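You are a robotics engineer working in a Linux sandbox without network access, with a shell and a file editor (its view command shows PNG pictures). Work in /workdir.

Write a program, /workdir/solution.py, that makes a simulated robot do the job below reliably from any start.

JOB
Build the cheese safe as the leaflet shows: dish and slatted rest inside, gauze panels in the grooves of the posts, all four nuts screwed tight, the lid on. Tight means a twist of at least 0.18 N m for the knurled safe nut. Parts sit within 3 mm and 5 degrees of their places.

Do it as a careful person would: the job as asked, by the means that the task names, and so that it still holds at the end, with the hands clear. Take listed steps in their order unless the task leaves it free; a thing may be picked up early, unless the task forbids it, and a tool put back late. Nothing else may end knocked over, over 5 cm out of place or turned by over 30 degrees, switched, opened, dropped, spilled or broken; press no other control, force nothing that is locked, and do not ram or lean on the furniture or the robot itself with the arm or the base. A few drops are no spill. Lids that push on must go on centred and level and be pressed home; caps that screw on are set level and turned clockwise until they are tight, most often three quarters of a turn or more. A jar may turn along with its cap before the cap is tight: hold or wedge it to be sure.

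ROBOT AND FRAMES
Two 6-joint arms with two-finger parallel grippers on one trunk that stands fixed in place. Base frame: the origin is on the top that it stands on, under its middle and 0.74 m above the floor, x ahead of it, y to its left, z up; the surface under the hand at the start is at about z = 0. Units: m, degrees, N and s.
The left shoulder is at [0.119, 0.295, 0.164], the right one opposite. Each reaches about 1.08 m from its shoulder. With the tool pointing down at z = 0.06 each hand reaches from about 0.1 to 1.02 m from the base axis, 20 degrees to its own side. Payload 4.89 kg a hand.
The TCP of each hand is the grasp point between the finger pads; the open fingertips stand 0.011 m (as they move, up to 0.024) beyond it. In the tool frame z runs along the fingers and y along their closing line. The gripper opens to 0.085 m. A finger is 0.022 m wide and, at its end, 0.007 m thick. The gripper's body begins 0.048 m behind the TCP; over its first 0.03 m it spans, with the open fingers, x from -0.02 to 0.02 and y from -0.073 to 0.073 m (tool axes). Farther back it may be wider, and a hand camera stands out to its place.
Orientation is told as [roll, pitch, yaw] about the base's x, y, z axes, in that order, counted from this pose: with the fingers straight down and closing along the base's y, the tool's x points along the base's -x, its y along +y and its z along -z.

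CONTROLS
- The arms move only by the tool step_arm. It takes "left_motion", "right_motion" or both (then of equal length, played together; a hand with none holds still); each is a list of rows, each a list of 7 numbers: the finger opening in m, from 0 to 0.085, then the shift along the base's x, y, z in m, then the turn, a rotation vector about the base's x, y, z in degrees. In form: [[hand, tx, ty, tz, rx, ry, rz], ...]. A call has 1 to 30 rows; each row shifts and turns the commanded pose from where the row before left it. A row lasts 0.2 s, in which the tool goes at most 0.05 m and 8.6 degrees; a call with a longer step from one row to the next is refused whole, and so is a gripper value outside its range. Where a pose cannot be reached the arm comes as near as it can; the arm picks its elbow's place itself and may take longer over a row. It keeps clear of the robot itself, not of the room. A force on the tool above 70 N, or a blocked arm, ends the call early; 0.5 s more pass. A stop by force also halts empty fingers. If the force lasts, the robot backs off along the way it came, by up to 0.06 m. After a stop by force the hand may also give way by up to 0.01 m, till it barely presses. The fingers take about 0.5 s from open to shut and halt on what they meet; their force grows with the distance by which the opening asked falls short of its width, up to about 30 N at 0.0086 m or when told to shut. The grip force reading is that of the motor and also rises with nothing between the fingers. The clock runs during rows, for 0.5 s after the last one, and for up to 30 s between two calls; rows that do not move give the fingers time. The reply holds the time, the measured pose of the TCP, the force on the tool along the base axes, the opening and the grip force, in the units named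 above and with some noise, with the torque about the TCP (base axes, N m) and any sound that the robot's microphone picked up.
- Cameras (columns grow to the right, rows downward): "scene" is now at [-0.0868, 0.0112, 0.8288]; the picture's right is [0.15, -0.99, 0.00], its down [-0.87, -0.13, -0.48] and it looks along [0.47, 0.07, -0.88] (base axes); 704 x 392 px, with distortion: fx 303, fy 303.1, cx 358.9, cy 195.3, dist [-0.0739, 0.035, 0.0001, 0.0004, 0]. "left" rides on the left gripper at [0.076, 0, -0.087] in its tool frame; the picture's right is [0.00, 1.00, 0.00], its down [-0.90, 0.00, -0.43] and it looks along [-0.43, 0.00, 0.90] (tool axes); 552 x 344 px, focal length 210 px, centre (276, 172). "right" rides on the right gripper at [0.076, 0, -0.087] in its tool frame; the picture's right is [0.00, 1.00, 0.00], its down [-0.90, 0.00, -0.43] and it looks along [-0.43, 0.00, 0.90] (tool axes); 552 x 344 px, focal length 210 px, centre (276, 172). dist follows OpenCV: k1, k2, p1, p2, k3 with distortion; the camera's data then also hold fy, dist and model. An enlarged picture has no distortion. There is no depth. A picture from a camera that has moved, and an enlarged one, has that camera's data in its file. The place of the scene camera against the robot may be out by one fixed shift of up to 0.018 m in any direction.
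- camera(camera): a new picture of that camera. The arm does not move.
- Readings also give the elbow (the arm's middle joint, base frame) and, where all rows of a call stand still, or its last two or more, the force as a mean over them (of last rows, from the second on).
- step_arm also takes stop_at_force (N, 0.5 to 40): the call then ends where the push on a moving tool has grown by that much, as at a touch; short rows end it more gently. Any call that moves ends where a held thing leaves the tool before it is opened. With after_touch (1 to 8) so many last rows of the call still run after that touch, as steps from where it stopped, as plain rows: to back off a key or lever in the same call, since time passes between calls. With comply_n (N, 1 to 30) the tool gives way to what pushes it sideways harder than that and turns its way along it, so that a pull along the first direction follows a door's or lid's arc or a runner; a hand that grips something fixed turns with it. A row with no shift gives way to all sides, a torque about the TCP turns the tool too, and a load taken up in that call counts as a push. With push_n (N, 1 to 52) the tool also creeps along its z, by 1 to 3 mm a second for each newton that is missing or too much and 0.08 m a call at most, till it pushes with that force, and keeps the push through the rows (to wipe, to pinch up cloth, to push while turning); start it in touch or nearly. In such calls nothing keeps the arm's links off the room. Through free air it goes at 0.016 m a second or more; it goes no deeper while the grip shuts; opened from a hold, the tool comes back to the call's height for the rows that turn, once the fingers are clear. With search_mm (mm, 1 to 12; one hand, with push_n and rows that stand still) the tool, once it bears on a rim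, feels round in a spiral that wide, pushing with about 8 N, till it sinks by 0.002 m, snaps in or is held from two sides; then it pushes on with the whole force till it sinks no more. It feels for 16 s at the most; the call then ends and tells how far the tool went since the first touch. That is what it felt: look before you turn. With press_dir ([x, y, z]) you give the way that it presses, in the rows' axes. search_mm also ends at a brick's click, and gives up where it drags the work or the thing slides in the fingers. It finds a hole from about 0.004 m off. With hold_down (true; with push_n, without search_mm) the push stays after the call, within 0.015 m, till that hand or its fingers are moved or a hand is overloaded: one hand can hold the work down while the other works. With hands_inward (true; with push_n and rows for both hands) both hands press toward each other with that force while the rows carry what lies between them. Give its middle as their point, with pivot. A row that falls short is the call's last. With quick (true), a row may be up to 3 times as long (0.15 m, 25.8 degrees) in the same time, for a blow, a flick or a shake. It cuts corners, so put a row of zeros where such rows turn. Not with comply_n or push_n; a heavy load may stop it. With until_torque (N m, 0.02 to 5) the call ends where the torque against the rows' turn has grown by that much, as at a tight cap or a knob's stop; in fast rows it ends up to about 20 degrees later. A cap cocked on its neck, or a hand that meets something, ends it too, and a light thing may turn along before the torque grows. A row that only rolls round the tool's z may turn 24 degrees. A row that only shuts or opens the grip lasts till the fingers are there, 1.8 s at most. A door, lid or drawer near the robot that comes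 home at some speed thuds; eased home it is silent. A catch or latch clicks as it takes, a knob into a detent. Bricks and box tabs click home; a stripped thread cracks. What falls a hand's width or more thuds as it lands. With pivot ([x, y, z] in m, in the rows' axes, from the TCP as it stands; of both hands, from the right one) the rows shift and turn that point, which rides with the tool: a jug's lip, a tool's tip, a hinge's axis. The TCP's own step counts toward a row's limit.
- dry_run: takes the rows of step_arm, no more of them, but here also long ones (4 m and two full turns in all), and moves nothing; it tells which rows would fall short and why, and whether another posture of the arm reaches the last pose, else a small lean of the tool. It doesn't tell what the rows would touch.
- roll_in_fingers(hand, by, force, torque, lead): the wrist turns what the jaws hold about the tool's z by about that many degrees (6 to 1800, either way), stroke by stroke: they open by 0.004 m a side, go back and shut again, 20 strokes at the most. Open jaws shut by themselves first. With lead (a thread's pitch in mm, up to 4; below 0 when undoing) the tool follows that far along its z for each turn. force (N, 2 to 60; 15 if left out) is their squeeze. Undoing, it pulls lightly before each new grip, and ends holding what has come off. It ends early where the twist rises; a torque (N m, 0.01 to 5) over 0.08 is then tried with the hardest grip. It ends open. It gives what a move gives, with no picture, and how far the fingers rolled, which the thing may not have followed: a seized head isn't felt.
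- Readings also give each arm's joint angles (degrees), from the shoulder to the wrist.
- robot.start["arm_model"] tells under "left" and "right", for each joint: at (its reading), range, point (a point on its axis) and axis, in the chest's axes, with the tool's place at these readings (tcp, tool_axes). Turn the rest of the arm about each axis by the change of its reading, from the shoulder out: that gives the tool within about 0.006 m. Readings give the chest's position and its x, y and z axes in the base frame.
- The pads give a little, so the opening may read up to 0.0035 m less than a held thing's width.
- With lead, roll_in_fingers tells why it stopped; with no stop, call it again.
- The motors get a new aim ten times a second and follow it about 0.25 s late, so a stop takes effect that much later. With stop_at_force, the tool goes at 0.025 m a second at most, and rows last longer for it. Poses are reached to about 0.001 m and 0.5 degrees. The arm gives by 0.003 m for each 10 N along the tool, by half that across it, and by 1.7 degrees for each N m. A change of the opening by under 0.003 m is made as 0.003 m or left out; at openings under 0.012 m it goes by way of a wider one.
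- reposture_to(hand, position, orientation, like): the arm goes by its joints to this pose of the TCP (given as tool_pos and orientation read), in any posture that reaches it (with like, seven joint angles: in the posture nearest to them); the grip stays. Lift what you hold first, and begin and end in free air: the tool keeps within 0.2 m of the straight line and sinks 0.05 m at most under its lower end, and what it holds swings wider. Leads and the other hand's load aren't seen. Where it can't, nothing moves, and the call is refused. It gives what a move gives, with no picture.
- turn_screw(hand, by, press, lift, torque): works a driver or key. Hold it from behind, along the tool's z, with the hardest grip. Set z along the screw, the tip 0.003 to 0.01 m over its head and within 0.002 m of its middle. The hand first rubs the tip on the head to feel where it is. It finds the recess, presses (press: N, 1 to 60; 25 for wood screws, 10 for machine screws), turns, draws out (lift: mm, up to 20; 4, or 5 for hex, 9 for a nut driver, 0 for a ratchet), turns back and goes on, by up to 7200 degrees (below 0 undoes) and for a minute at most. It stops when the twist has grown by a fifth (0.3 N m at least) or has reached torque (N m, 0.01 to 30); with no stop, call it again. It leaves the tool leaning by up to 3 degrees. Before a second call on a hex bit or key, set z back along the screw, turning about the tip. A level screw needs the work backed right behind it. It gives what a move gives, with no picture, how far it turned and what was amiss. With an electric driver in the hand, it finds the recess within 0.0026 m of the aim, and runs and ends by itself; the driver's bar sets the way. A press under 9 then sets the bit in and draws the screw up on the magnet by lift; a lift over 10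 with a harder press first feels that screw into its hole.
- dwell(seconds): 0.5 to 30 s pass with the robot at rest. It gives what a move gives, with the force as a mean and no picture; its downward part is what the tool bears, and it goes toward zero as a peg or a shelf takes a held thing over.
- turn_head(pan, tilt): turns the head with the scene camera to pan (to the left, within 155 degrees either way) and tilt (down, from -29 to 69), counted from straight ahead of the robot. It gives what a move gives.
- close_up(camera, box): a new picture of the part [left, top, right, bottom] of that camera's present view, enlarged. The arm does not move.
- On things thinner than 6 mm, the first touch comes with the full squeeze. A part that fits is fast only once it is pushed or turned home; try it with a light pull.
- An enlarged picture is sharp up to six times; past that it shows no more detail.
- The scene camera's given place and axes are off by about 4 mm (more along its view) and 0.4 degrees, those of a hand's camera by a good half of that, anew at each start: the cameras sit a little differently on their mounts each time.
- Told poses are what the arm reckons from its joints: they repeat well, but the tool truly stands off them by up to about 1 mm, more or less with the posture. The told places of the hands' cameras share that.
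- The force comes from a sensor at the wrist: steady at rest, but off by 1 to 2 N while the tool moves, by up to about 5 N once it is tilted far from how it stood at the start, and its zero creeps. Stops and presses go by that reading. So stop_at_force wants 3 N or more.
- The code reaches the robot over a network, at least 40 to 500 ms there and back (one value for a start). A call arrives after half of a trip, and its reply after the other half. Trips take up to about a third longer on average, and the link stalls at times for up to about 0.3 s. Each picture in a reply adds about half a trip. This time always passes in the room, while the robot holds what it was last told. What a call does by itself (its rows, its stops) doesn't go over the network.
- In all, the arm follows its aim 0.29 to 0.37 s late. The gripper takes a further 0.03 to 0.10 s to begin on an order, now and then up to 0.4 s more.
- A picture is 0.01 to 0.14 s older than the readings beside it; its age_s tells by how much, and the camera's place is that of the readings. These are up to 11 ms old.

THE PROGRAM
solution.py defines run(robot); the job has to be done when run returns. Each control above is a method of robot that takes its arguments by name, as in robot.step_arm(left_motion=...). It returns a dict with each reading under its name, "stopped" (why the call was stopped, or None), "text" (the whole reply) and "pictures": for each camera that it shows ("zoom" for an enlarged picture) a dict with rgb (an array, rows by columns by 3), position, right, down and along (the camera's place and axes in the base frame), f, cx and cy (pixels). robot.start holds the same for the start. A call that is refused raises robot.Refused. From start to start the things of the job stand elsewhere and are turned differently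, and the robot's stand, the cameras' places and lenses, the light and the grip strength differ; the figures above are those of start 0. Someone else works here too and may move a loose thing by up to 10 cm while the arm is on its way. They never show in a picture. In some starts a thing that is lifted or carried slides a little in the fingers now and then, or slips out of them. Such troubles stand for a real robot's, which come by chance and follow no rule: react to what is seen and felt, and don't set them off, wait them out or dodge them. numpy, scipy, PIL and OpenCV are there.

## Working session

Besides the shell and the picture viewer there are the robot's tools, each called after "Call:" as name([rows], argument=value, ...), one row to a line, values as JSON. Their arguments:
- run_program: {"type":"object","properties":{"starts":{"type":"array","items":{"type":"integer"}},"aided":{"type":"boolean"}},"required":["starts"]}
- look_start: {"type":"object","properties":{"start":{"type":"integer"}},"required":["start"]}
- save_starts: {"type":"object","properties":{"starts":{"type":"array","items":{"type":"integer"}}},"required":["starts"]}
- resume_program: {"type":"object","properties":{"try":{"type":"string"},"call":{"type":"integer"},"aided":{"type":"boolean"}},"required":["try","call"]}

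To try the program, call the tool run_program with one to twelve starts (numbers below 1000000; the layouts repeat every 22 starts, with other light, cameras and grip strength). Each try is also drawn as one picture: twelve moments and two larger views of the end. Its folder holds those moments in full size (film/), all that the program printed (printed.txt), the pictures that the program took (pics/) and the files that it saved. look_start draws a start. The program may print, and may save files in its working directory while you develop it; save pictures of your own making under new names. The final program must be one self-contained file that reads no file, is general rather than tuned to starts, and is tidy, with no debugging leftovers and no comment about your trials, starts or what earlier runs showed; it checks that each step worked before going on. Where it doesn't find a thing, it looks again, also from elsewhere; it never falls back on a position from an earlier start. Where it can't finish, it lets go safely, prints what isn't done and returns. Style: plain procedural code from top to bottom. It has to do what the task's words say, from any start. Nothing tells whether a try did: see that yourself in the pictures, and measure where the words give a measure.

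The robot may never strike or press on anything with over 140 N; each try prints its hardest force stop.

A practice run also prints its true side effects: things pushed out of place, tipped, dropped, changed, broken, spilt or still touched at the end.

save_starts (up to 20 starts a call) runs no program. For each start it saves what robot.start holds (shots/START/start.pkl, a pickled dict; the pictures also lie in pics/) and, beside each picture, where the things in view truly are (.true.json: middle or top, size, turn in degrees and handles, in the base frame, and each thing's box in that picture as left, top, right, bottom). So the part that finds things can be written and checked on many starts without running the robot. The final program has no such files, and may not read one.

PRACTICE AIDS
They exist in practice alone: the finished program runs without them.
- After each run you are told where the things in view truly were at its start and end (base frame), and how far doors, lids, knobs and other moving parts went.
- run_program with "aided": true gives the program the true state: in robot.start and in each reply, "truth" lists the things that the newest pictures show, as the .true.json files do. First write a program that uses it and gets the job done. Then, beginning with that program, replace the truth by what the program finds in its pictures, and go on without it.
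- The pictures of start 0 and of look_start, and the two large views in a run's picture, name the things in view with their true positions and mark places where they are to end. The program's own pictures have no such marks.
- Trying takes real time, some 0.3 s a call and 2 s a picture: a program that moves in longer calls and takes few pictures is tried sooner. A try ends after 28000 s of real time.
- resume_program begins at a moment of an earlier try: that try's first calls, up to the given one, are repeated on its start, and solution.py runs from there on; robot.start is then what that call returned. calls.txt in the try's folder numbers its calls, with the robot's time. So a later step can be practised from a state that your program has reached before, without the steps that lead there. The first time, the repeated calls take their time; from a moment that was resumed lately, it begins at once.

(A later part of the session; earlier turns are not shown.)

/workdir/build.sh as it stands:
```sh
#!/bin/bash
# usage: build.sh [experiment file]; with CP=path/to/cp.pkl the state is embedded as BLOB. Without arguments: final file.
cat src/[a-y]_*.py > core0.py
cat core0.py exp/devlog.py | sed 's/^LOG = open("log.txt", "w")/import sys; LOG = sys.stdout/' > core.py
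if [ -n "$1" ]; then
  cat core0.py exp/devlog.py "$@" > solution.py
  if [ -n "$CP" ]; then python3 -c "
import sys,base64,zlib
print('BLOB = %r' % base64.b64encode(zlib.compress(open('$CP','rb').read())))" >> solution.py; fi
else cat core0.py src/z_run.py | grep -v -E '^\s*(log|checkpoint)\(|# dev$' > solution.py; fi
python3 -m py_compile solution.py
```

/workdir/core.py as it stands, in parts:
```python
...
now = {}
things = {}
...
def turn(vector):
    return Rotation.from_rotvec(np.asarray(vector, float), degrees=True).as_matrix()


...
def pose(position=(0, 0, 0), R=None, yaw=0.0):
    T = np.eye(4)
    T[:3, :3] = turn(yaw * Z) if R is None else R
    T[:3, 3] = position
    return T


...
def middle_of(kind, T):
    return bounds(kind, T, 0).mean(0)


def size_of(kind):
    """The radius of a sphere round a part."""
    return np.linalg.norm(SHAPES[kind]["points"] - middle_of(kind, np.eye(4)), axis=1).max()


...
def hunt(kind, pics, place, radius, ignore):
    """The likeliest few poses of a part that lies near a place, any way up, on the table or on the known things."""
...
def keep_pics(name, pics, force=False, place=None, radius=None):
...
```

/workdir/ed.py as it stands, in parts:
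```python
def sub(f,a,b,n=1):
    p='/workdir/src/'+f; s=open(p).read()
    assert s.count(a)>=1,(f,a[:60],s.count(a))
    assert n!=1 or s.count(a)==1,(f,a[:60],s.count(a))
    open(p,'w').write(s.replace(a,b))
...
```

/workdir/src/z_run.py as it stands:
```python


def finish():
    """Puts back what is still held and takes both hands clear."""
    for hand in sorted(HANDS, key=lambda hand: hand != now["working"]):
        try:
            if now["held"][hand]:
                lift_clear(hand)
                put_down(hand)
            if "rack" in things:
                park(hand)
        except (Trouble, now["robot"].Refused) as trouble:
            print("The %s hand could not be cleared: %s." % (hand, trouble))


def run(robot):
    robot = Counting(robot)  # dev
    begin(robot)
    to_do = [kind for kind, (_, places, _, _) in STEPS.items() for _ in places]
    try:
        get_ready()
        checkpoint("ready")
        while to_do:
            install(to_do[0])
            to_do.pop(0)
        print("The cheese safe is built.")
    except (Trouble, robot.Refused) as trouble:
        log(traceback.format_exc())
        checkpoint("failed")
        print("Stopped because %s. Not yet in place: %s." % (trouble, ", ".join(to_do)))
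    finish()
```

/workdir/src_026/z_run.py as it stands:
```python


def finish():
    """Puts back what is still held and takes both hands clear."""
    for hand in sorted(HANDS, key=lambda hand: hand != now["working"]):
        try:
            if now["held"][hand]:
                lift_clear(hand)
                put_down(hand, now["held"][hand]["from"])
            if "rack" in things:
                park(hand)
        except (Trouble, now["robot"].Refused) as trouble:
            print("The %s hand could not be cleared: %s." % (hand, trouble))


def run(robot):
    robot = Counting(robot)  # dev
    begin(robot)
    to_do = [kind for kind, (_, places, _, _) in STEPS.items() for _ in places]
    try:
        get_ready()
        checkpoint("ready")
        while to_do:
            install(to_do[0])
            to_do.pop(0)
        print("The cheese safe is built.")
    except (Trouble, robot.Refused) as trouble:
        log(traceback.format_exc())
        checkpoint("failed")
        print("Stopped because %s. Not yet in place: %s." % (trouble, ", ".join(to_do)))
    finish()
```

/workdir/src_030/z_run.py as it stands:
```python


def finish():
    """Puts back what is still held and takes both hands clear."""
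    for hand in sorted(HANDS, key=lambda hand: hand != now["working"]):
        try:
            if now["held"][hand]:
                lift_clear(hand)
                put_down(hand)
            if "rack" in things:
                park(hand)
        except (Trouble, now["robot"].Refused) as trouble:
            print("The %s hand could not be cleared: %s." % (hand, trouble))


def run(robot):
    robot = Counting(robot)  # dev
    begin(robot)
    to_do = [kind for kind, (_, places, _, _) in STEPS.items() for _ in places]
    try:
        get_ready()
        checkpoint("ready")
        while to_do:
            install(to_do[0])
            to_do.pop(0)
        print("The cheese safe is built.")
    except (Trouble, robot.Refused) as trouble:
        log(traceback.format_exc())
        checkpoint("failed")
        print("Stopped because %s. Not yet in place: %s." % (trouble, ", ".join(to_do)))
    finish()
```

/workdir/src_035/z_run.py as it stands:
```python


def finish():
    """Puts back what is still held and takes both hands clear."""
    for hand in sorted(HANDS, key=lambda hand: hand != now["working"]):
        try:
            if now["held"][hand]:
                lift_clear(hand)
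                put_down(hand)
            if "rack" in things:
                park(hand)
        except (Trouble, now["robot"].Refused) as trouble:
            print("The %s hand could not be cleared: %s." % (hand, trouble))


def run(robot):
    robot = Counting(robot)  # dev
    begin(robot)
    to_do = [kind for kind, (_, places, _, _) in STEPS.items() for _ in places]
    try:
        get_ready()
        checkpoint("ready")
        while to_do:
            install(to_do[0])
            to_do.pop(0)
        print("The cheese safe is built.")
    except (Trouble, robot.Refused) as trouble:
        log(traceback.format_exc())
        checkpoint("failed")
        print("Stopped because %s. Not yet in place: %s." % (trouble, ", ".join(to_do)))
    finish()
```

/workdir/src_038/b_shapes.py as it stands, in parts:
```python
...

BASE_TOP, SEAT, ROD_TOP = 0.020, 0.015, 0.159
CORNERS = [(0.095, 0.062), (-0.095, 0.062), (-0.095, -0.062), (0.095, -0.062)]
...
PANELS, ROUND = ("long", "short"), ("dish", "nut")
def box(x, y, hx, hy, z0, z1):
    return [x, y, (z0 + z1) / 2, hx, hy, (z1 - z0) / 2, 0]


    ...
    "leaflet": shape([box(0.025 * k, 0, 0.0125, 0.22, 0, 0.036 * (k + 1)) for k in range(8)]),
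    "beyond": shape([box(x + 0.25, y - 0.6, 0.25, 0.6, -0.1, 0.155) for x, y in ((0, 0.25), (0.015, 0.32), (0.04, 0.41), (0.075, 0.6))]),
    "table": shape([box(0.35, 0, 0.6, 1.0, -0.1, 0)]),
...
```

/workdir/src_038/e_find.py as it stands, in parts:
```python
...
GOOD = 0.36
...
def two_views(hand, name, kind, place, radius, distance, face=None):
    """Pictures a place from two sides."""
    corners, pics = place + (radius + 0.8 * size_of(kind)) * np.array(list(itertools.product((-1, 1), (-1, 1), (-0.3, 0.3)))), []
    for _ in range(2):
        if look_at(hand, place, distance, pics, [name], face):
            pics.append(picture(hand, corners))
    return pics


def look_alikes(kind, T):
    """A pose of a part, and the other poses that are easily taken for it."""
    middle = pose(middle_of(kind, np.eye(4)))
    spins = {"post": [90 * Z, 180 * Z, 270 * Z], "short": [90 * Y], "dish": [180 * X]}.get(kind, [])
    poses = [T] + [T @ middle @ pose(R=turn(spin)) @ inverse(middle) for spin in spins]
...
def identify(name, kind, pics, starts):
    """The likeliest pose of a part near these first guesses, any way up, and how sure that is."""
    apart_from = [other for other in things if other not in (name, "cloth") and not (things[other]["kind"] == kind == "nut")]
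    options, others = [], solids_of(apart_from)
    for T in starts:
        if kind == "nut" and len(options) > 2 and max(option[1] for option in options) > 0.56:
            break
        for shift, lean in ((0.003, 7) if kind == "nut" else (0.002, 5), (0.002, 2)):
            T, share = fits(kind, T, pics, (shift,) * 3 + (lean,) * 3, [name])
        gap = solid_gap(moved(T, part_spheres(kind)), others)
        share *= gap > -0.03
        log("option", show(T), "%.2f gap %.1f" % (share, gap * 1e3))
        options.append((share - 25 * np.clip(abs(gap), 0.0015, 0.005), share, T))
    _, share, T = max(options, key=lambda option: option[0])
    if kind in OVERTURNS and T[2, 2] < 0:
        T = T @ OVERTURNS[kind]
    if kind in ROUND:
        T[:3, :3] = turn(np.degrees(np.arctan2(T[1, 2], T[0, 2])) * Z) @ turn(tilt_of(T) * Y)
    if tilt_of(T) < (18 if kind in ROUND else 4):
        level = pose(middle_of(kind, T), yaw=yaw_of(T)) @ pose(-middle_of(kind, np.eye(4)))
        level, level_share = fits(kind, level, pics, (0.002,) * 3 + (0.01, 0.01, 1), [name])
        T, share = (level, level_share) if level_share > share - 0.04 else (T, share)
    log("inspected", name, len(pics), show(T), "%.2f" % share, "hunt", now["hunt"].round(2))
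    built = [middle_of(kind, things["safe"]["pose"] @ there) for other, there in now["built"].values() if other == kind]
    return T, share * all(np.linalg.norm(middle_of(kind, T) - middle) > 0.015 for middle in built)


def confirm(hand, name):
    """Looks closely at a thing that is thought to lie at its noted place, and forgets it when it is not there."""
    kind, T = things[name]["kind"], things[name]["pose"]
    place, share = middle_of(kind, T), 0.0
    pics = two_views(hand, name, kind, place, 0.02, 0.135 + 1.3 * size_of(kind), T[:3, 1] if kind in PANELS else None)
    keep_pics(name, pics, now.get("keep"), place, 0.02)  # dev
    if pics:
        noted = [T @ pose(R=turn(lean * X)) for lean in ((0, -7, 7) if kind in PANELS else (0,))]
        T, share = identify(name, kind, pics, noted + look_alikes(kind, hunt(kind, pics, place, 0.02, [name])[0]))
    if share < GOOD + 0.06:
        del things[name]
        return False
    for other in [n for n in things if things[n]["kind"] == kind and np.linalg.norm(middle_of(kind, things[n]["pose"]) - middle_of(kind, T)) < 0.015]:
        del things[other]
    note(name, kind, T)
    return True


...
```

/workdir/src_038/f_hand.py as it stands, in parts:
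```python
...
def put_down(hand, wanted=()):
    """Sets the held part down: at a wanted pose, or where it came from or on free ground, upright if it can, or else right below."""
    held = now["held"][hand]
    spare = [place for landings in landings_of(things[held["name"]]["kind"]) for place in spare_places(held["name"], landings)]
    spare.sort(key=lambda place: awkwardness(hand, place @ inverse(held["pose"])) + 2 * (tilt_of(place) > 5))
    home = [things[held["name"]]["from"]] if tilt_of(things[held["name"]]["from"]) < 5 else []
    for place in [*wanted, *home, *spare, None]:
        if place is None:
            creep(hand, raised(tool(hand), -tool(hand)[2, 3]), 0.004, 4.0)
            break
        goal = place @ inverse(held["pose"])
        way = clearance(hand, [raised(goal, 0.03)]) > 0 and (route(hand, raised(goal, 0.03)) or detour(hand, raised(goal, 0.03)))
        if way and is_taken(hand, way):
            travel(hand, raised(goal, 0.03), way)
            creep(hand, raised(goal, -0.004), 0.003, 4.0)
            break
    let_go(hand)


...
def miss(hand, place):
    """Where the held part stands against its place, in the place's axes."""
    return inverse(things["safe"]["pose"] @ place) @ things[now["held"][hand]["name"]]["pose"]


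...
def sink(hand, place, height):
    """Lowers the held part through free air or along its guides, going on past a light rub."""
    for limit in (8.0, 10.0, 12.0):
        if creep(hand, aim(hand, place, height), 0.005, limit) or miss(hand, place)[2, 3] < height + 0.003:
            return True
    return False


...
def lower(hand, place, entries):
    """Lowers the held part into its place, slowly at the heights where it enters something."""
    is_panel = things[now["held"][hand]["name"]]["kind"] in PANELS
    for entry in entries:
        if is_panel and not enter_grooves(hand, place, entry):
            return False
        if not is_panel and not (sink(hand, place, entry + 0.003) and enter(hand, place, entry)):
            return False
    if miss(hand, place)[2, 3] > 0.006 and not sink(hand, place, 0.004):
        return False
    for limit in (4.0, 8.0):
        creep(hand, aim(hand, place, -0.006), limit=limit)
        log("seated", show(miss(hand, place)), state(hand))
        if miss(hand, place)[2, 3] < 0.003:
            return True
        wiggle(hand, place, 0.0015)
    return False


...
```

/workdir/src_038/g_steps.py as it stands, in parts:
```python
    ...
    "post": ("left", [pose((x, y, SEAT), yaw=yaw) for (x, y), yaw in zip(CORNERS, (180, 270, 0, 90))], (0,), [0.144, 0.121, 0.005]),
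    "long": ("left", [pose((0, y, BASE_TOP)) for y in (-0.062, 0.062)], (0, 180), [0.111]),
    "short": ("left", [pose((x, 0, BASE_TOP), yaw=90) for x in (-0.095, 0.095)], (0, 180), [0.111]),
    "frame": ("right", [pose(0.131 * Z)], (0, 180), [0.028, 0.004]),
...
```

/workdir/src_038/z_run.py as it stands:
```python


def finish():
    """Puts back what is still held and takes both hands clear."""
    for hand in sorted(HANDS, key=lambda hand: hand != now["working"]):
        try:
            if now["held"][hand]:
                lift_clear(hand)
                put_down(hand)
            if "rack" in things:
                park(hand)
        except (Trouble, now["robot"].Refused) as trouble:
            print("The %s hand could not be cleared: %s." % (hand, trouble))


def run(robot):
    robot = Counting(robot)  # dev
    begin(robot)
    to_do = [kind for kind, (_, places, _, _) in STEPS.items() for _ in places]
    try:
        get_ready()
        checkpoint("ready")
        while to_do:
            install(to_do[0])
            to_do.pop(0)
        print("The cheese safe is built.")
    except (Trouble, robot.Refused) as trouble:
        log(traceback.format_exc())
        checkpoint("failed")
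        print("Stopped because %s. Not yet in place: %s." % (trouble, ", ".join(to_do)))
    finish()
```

```bash
cd /workdir
python3 - <<'EOF'
from ed import *
sub('g_steps.py','''pose((0, y, BASE_TOP)) for y in (-0.062, 0.062)], (0, 180), [0.111])''','''pose((0, y, PANEL_SEAT)) for y in (-0.062, 0.062)], (0, 180), [0.11])''')
sub('g_steps.py','''pose((x, 0, BASE_TOP), yaw=90) for x in (-0.095, 0.095)], (0, 180), [0.111])''','''pose((x, 0, PANEL_SEAT), yaw=90) for x in (-0.095, 0.095)], (0, 180), [0.11])''')
sub('b_shapes.py','BASE_TOP, SEAT, ROD_TOP = 0.020, 0.015, 0.159','BASE_TOP, SEAT, PANEL_SEAT, ROD_TOP = 0.020, 0.015, 0.021, 0.159')
sub('f_hand.py','''    if miss(hand, place)[2, 3] > 0.006 and not sink(hand, place, 0.004):
        return False
''','''    home = np.clip(0.35 * entries[-1], 0.003, 0.007)
    if miss(hand, place)[2, 3] > home + 0.003 and not sink(hand, place, home + 0.001):
        return False
''')
sub('f_hand.py','''        if miss(hand, place)[2, 3] < 0.003:
            return True
        wiggle''','''        if miss(hand, place)[2, 3] < home:
            return True
        wiggle''')
sub('f_hand.py','''    for place in [*wanted, *home, *spare, None]:''','''    for place in [*wanted, *(spare + home if things[held["name"]]["kind"] in ("post", *PANELS) else home + spare), None]:''')
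sub('b_shapes.py','box(x + 0.25, y - 0.6, 0.25, 0.6, -0.1, 0.155)','box(x + 0.25, y - 0.6, 0.25, 0.6, 0.1, 0.155)')
sub('e_find.py','if other not in (name, "cloth") and','if other not in (name, "cloth", "furniture") and')
sub('e_find.py','''    place, share = middle_of(kind, T), 0.0
    pics = two_views(hand, name, kind, place, 0.02, 0.135 + 1.3 * size_of(kind), T[:3, 1] if kind in PANELS else None)
    keep_pics(name, pics, now.get("keep"), place, 0.02)  # dev
    if pics:
        noted = [T @ pose(R=turn(lean * X)) for lean in ((0, -7, 7) if kind in PANELS else (0,))]
        T, share = identify(name, kind, pics, noted + look_alikes(kind, hunt(kind, pics, place, 0.02, [name])[0]))
''','''    for _ in range(2):
        place, share = middle_of(kind, T), 0.0
        pics = two_views(hand, name, kind, place, 0.02, 0.135 + 1.3 * size_of(kind), T[:3, 1] if kind in PANELS else None)
        keep_pics(name, pics, now.get("keep"), place, 0.02)  # dev
        if pics:
            noted = [T @ pose(R=turn(lean * X)) for lean in ((0, -7, 7) if kind in PANELS else (0,))]
            T, share = identify(name, kind, pics, noted + look_alikes(kind, hunt(kind, pics, place, 0.02, [name])[0]))
        if not 0.8 * GOOD < share < 0.55 or np.linalg.norm(middle_of(kind, T) - place) < 0.02:
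            break
''')
EOF
grep -h -E 'STUCK (long|short)' runs/03[0-8]_*/log.txt | awk '{$1="";print}' | sort -u | awk '{k=int(substr($4,2)/15)" "int($5/15); if(!(k in s)){s[k]=1;print}}'; grep -E 'SLIP (long|short)' runs/0[23]*/log.txt | cut -c1-120; cat exp/drop.py exp/p3.py
```

```text
 STUCK long 0 [228.0 33.7 11.2 | 84.9 -5.2 46.9]
 STUCK long 0 [372.1 387.4 18.6 | 43.1 0.1 90.2]
 STUCK long 0 [390.0 231.1 17.7 | 89.7 -9.3 90.0]
 STUCK long 0 [399.0 240.3 11.9 | -85.8 -3.1 -128.8]
 STUCK long 0 [428.0 484.1 17.8 | 45.4 0.3 -90.1]
 STUCK long 1 [176.2 45.3 2.5 | -90.0 0.1 135.0]
 STUCK long 1 [442.2 485.6 17.8 | -42.5 -0.3 89.6]
 STUCK long 1 [452.2 387.3 10.5 | -63.4 0.5 -92.2]
 STUCK long 1 [482.7 334.0 19.2 | -87.4 -0.2 97.7]
 STUCK short 2 [193.5 319.3 18.4 | -85.8 -0.4 -90.1]
 STUCK short 2 [194.1 420.3 21.8 | -89.3 0.5 -89.6]
 STUCK short 2 [195.7 213.2 21.4 | -88.9 0.7 -90.2]
 STUCK short 2 [229.9 221.8 20.4 | -89.5 -0.4 -89.9]
 STUCK short 2 [244.5 315.5 19.2 | -88.2 0.4 -90.3]
 STUCK short 2 [292.5 349.9 22.5 | 89.7 -0.5 78.5]
 STUCK short 2 [307.2 418.5 18.8 | 49.3 -0.2 -90.1]
 STUCK short 2 [315.5 300.2 16.8 | -85.6 15.3 -64.7]
 STUCK short 2 [386.4 227.7 7.9 | 75.7 5.3 23.9]
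 STUCK short 3 [256.7 402.7 17.7 | 37.7 -0.2 -89.9]
 STUCK short 3 [287.6 403.9 20.5 | -86.8 0.1 -90.3]
 STUCK short 3 [307.1 556.3 18.5 | 48.7 -0.3 -90.1]
 STUCK short 3 [307.9 553.8 18.5 | 49.8 0.1 -90.2]
 STUCK short 3 [343.4 588.7 21.9 | 88.6 -6.4 -89.3]
 STUCK short 3 [466.2 458.8 16.4 | -84.7 5.7 89.7]
runs/030_start241/log.txt: 609.4 SLIP short 3 tool [254.0 399.3 161.3 | -0.2 -15.1 89.8] F [0.9, 0.2, -0.6] T [-0.01, 0.
runs/035_start233/log.txt: 249.6 SLIP short 2 tool [402.8 277.9 279.0 | 0.7 -0.2 12.6] F [0.8, -0.2, 0.7] T [0.02, 0.13,
runs/035_start239/log.txt: 575.8 SLIP short 3 tool [305.1 352.1 155.7 | 2.3 -0.2 89.7] F [-0.3, -0.2, -0.4] T [0.02, -0.
runs/036_start241/log.txt: 337.8 SLIP long 1 tool [403.6 331.3 156.9 | 7.6 -15.0 88.0] F [0.0, 0.1, -1.4] T [0.02, 0.03,
runs/038_start261/log.txt: 443.9 SLIP long 1 tool [462.6 87.5 320.7 | 0.1 -15.1 -12.3] F [0.7, -1.0, 0.2] T [0.18, 0.11,
runs/038_start262/log.txt: 591.1 SLIP long 0 tool [503.9 196.5 320.7 | 0.2 -14.7 -14.5] F [0.2, 0.5, 0.4] T [-0.07, 0.07
# practice harness: lets parts fall on purpose to exercise the recovery
RNG = [None]
LEFT = {}
WORD = {"post": "post", "nut": "nut", "long": "long", "short": "short", "dish": "dish", "rest": "rest", "lid": "lid", "frame": "frame"}
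HOME = {}
NEAR = [0.55]
_line_up, _locate = line_up, locate
def drop(hand, goal):
    rng, held = RNG[0], now["held"][hand]
    name = held["name"]; way = None
    HOME[name] = things[name]["from"]
    if rng.random() < NEAR[0]:
        G = shifted(HOME[name], (rng.normal() * 0.001, rng.normal() * 0.001, rng.uniform(0.025, 0.16))) @ inverse(held["pose"])
        way = clearance(hand, [G]) > 0 and route(hand, G)
    if not way:
        way = route(hand, goal) or detour(hand, goal) or [tool(hand)] * 3
        way = way[:max(2, int(len(way) * rng.uniform(0.15, 0.9)))]
    rows = rows_for(hand, way)
    for r in rows[-1:]: r[0] = opening(hand) + 0.006
    rows.append([rows[-1][0], 0, 0, 0, 0, 0, 0])
    for i in range(0, len(rows), 30): take_in(now["robot"].step_arm(**{hand + "_motion": rows[i:i + 30]}))
    now["held"][hand] = None; now["grip"][hand] = rows[-1][0]
    log("DROPPED", name, show(things[name]["pose"]))
    raise Trouble("dropped")
class Done(Exception): pass
FAKE = set()
def line_up(hand, place, height):
    name = now["held"][hand]["name"]; kind = things[name]["kind"]
    LEFT.setdefault(name, DROPS.get(kind, 0))
    if LEFT[name] > 0:
        LEFT[name] -= 1
        drop(hand, aim(hand, place, height + 0.012))
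    if kind in FAKE:
        put_down(hand); raise Done()
    _line_up(hand, place, height)
def locate(name, kind, near):
    try: _locate(name, kind, near)
    finally:
        m = middle_of(kind, things[name]["pose"]) if name in things else near
        L = sorted([t for t in now.get("truth") or [] if WORD.get(kind, "base") in t["name"]], key=lambda t: np.linalg.norm(np.array(t["centre"]) - m))
        log("LOCATED" if name in things else "LOST", name, np.round(m, 3), "tilt %.0f" % (tilt_of(things[name]["pose"]) if name in things else -1), "TRUE", [(t["centre"], t["yaw"], t["tilt"]) for t in L[:1]])
def attempt(kind):
    try: install(kind)
    except Done: log("FAKE DONE", kind)
    except Trouble as t:
        log("GAVE UP", kind, t); checkpoint("gave up")
        for h in HANDS:
            if now["held"][h]: lift_clear(h); put_down(h)
TRIES = 16
def start(robot):
    robot = Counting(robot); begin(robot); now["keep"] = True
    RNG[0] = np.random.default_rng(int(abs(robot.start["left_tool_pos"][0] + robot.start["right_tool_pos"][1]) * 1e4))
    get_ready(); checkpoint("ready")
DROPS = {}
LIMIT = 640
_set_in = set_in
def set_in(name):
    if now["reply"]["clock"] > LIMIT: raise Done()
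    if things[name]["kind"] not in PANELS and LEFT.get(name) == 0 and tilt_of(things[name]["pose"]) < 5: raise Done()
    return _set_in(name)
def flip(kind):
    rng = RNG[0]; name = next_part(kind)
    for tilt in (122, 115, 105):
        places = [raised(p, 0.03) for p in spare_places(name, [turn(s * tilt * Y) for s in (1, -1)])]
        hand, k = take_for(name, places, 0.02)
        if hand: break
    else:
        log("NO FLIP", kind); return
    travel(hand, places[k] @ inverse(now["held"][hand]["pose"]))
    now["held"][hand] = None; set_grip(hand, opening(hand) + 0.01)
    log("DROPPED flipped", tilt, name, show(things[name]["pose"]))
    regain(name); find_again(name)
    for n in [n for n in things if things[n]["kind"] == kind and n != name]: ASIDE[n] = 1
    LEFT[name] = 0; FIRST[:] = [name]
    attempt(kind); ASIDE.clear()
ASIDE, FIRST = {}, []
_next_part = next_part
def next_part(kind, passed=()):
    if FIRST: return FIRST.pop()
    if passed and ASIDE: return None
    return _next_part(kind, passed)
def run(robot):
    def body():
        start(robot); rng = RNG[0]
        FAKE.update(STEPS)
        items = ["flip nut", str(rng.choice(["flip dish", "flip dish", "flip rest", "frame", "lid"])), str(rng.choice(["long", "long", "short"])), "frame", "lid", "flip nut"]
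        for item in items:
            if now["reply"]["clock"] > LIMIT - 110: break
            log("MODE", item); LEFT.clear(); DROPS.clear(); now.update(leeway=0.0, missed=0)
            try:
                if item[:4] == "flip": flip(item[5:])
                else:
                    DROPS[item] = 1; NEAR[0] = 0.9 if item in PANELS else 0.4; attempt(item)
            except Exception as t:
                log("HARNESS", traceback.format_exc())
                for h in HANDS:
                    if now["held"][h]: lift_clear(h); put_down(h)
    guarded(body)
```

```bash
cd /workdir && ls exp; grep -n -B8 -A8 'push_n' exp/*.py | cut -c1-190 | head -90; for d in runs/032* runs/033*; do echo $d; grep -v '   fit' $d/log.txt | cut -c1-190 | tail -22; done
```

```text
a1.py
c1.py
d1.py
devlog.py
drop.py
f1.py
f2.py
f3.py
fine.py
n1.py
n2.py
n3.py
p1.py
p2.py
p3.py
r1.py
s1.py
survey0.py
survey1.py
t1.py
exp/f2.py-19-        send(h, line(tool(h), raised(tool(h), 0.1))); t = tr("short")[0]
exp/f2.py-20-        mid, yaw0 = np.array(t["centre"]), t["yaw"]
exp/f2.py-21-        # drag
exp/f2.py-22-        wall = things["rack"]["pose"][1, 3] - 0.135
exp/f2.py-23-        G = pose(mid * (1, 1, 0) + (0.006 + tip_reach(0.06)) * Z, pointing(yaw0))
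exp/f2.py-24-        travel(h, raised(G, 0.02)); creep(h, raised(G, -0.005), 0.002, 4.0); log("on it", state(h))
exp/f2.py-25-        A = tool(h); B = pose((0.24, wall - 0.0545 + 0.003, A[2, 3]), pointing(yaw0 + wrap(0 - yaw0, 180)))
exp/f2.py-26-        M = pose((0.22, wall - 0.09, A[2, 3]), B[:3, :3])
exp/f2.py:27:        ok = send(h, line(A, M, 0.01, 5) + line(M, B, 0.006), push_n=6.0); log("dragged", ok, state(h))
exp/f2.py-28-        send(h, line(tool(h), raised(tool(h), 0.1))); t = tr("short")[0]
exp/f2.py-29-        checkpoint("at wall")
exp/f2.py-30-        # tip
exp/f2.py-31-        x = t["centre"][0]
exp/f2.py-32-        def at(theta, r, lean):
exp/f2.py-33-            a = np.radians(theta)
exp/f2.py-34-            edge = np.array([x, wall - 0.006 * np.sin(a) - r * np.cos(a) + 0.003 * np.sin(a), r * np.sin(a) + 0.003 * np.cos(a)])
exp/f2.py-35-            R = turn(lean * X) @ pointing(0)
--
exp/f3.py-5-        log([(t["centre"], t["yaw"], t["tilt"], t.get("foot_top_z")) for t in L]); return L
exp/f3.py-6-    def body():
exp/f3.py-7-        h, name = "left", "short 2"
exp/f3.py-8-        wall = things["rack"]["pose"][1, 3] - 0.135
exp/f3.py-9-        t = tr("short")[0]
exp/f3.py-10-        G = pose(np.array(t["centre"]) * (1, 1, 0) + (0.006 + tip_reach(0.06)) * Z, pointing(0))
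exp/f3.py-11-        travel(h, raised(G, 0.01)); creep(h, raised(G, -0.005), 0.002, 4.0); log("on it", state(h))
exp/f3.py-12-        A = tool(h)
exp/f3.py:13:        send(h, line(A, shifted(A, 0.012 * Y), 0.003), push_n=6.0); log(now["reply"]["text"][:400], state(h))
exp/f3.py-14-        send(h, line(tool(h), raised(tool(h), 0.05))); t = tr("short")[0]
exp/f3.py-15-        x = t["centre"][0]
exp/f3.py-16-        def at(theta, r, lean):
exp/f3.py-17-            a = np.radians(theta)
exp/f3.py-18-            edge = np.array([x, wall - 0.006 * np.sin(a) - r * np.cos(a) + 0.003 * np.sin(a), r * np.sin(a) + 0.003 * np.cos(a)])
exp/f3.py-19-            R = turn(lean * X) @ pointing(0)
exp/f3.py-20-            return pose(edge - R @ (0, -0.007, tip_reach(0)), R)
exp/f3.py-21-        set_grip(h, 0)
--
exp/n1.py-16-        grasp = plan_grasp(hand, name, there, 0.05, leans=())
exp/n1.py-17-        pick(hand, name, grasp)
exp/n1.py-18-        place = places[best_place(hand, "nut", grasp, there, 0.05)[1]]
exp/n1.py-19-        line_up(hand, place, 0.028)
exp/n1.py-20-        checkpoint("nut lined up", place=place)
exp/n1.py-21-        log(creep(hand, aim(hand, place, -0.002), 0.001, 4.0), show(miss(hand, place)), state(hand))
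exp/n1.py-22-        picture(hand, bounds("nut", things[name]["pose"], 0.02))
exp/n1.py-23-        for k in range(4):
exp/n1.py:24:            r = take_in(now["robot"].step_arm(right_motion=[[0, 0, 0, 0, 0, 0, -5]] * 8 + [[0] * 7] * 2, push_n=4, until_torque=0.1))
exp/n1.py-25-            tell(r); log(show(miss(hand, place)))
exp/n1.py-26-        for k in range(4):
exp/n1.py-27-            r = take_in(now["robot"].roll_in_fingers(hand=hand, by=720, force=15, torque=0.25, lead=1.0))
exp/n1.py-28-            tell(r); log(r["text"][-500:])
exp/n1.py-29-            picture(hand, bounds("nut", things["safe"]["pose"] @ place, 0.02))
exp/n1.py-30-    guarded(body)
runs/032_start232
 178.1 STOP stopped in row 13 (left hand): the force on the tool changed by as much as was asked; the  tool [233.5 80.3 24.5 | -0.1 0.3 -87.0] F [-0.7, 0.7, 1.4] T [-0.05, -0.07, 0.0] w 0.06
 178.1 on it tool [233.5 80.3 24.5 | -0.1 0.3 -87.0] F [-0.7, 0.7, 1.4] T [-0.05, -0.07, 0.0] w 0.0605 g 0
 183.5 dragged True tool [230.2 231.4 24.4 | -0.1 -0.1 -0.1] F [-3.1, -1.7, 6.4] T [-0.04, -0.01, -0.01] w 0.0608 g 2
 185.4 [([0.233, 0.229, 0.003], -4.0, 90, [0.0, 0.006])]
 185.4 CHECKPOINT at wall call 90 wall 290 cpu 1
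 192.0 STOP stopped in row 15 (left hand): the force on the tool changed by as much as was asked; the  tool [233.1 168.2 28.7 | 9.9 -0.2 -0.1] F [-0.7, 0.0, 1.4] T [-0.02, -0.13, -0.03] w 0.
 194.5 STOP stopped in row 10 (left hand): the force on the tool changed by as much as was asked; the  tool [233.4 176.1 29.6 | 9.9 -0.3 -0.1] F [-0.8, 0.9, 4.2] T [0.07, -0.14, -0.03] w 0.0
 194.5 pushed tool [233.4 176.1 29.6 | 9.9 -0.3 -0.1] F [-0.8, 0.9, 4.2] T [0.07, -0.14, -0.03] w 0.0000 g 36 [-0.4 -4.0 -4.8 | 0.1 -0.3 0.0]
 196.8 tip 15 True tool [233.1 180.2 53.7 | 6.8 0.4 -0.1] F [-0.6, -0.1, 0.2] T [0.05, -0.09, -0.05] w 0.0000 g 36
 196.8 [([0.232, 0.231, 0.003], -4.0, 90, [0.0, 0.006])]
 199.1 tip 30 True tool [233.1 193.7 82.3 | 3.1 -0.1 0.1] F [-0.6, 0.0, 0.0] T [0.02, -0.1, -0.02] w 0.0000 g 36
 199.1 [([0.232, 0.231, 0.003], -4.0, 90, [0.0, 0.006])]
 201.5 tip 45 True tool [232.2 212.1 105.6 | 0.2 -0.3 0.1] F [-0.6, -0.4, 0.1] T [0.07, -0.09, -0.02] w 0.0000 g 35
 201.5 [([0.232, 0.231, 0.003], -4.0, 90, [0.0, 0.006])]
 203.9 tip 60 True tool [233.6 236.6 124.0 | -3.6 0.0 0.1] F [-0.3, -0.7, -0.1] T [0.12, -0.07, -0.01] w 0.0000 g 36
 203.9 [([0.232, 0.231, 0.003], -4.0, 90, [0.0, 0.006])]
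 206.2 tip 75 True tool [232.9 265.0 134.4 | -6.6 -0.1 -0.2] F [-0.4, -0.1, -0.2] T [0.04, -0.07, -0.01] w 0.0000 g 36
 206.2 [([0.232, 0.231, 0.003], -4.0, 90, [0.0, 0.006])]
 207.7 tip 90 True tool [233.1 278.6 137.4 | -8.1 0.6 -0.1] F [-0.3, 0.0, 0.1] T [-0.01, -0.08, 0.0] w 0.0000 g 35
 207.7 [([0.232, 0.231, 0.003], -4.0, 90, [0.0, 0.006])]
 211.3 [([0.232, 0.231, 0.003], -4.0, 90, [0.0, 0.006])]
 211.3 CHECKPOINT tipped call 109 wall 411 cpu 1
runs/033_start232
left_joint angles: [14.9, -18.9, 0.0, 158.8, 139.9, 90.0, 14.8]
left_elbow: [-0.0751, 0.449, 0.5659]
left hand out of reach, approached as far as the arm can: row 4 (row 4: the arm would meet the robot' tool [233.5 235.5 24.6 | -0.0 -0.1 -0.1] F [-0.3, -2.7, 5.8] T [-0.03, -0.06, 0.0] w 0.0
 192.4 [([0.233, 0.235, 0.003], -4.0, 90, [0.0, 0.006])]
 193.7 tool [233.0 173.7 28.0 | 170.0 0.0 180.0] [233.0 184.8 5.4 | 0.0 0.0 0.0]
 206.4 pushed tool [233.1 192.8 26.0 | 5.1 0.5 -0.1] F [-0.9, -2.9, 0.3] T [0.0, -0.04, -0.03] w 0.0000 g 35 [-0.1 9.8 1.3 | -0.1 0.5 0.1]
 206.4 [([0.232, 0.255, 0.003], 0.0, 90, [0.0, 0.006])]
 206.4 CHECKPOINT pushed call 102 wall 241 cpu 1
 208.7 tip 15 True tool [232.8 197.7 52.3 | 2.6 -0.2 0.4] F [-0.6, 0.0, -0.2] T [0.02, -0.11, -0.02] w 0.0000 g 36
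 208.7 [([0.231, 0.255, 0.003], -1.0, 90, [0.0, 0.006])]
 211.0 tip 30 True tool [233.3 206.9 75.5 | -0.1 0.4 -0.1] F [-0.3, 0.1, -0.3] T [-0.01, -0.06, -0.03] w 0.0000 g 35
 211.0 [([0.231, 0.255, 0.003], -1.0, 90, [0.0, 0.006])]
 213.4 tip 45 True tool [232.2 223.9 96.5 | -2.2 -0.4 -0.1] F [-0.5, 0.4, -0.4] T [-0.06, -0.09, -0.02] w 0.0000 g 36
 213.4 [([0.231, 0.255, 0.003], -1.0, 90, [0.0, 0.006])]
 215.7 tip 60 True tool [233.1 244.4 111.0 | -5.2 0.1 0.2] F [-0.2, -0.1, -0.5] T [0.03, -0.05, -0.01] w 0.0000 g 36
 215.7 [([0.231, 0.255, 0.003], -1.0, 90, [0.0, 0.006])]
 217.7 tip 75 True tool [232.8 264.7 119.2 | -7.3 0.3 -0.1] F [-0.3, -0.1, -0.1] T [0.03, -0.06, -0.01] w 0.0000 g 35
 217.7 [([0.231, 0.255, 0.003], -1.0, 90, [0.0, 0.006])]
 218.6 tip 90 True tool [232.8 264.8 119.2 | -7.3 0.3 -0.1] F [-0.1, -0.3, -0.3] T [0.05, -0.04, -0.02] w 0.0000 g 35
 218.6 [([0.231, 0.255, 0.003], -1.0, 90, [0.0, 0.006])]
 222.2 [([0.231, 0.255, 0.003], -1.0, 90, [0.0, 0.006])]
 222.2 CHECKPOINT tipped call 117 wall 326 cpu 1
```

```bash
cd /workdir && ./build.sh src/z_run.py && python3 -m py_compile solution.py && wc -l solution.py src/*.py && ls runs | tail -3
```

```text
  2185 solution.py
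   109 src/a_head.py
   180 src/b_shapes.py
   366 src/c_arm.py
   456 src/d_see.py
   282 src/e_find.py
   474 src/f_hand.py
   241 src/g_steps.py
    31 src/z_run.py
  4324 total
038_start263
038_start264
038_start265
```

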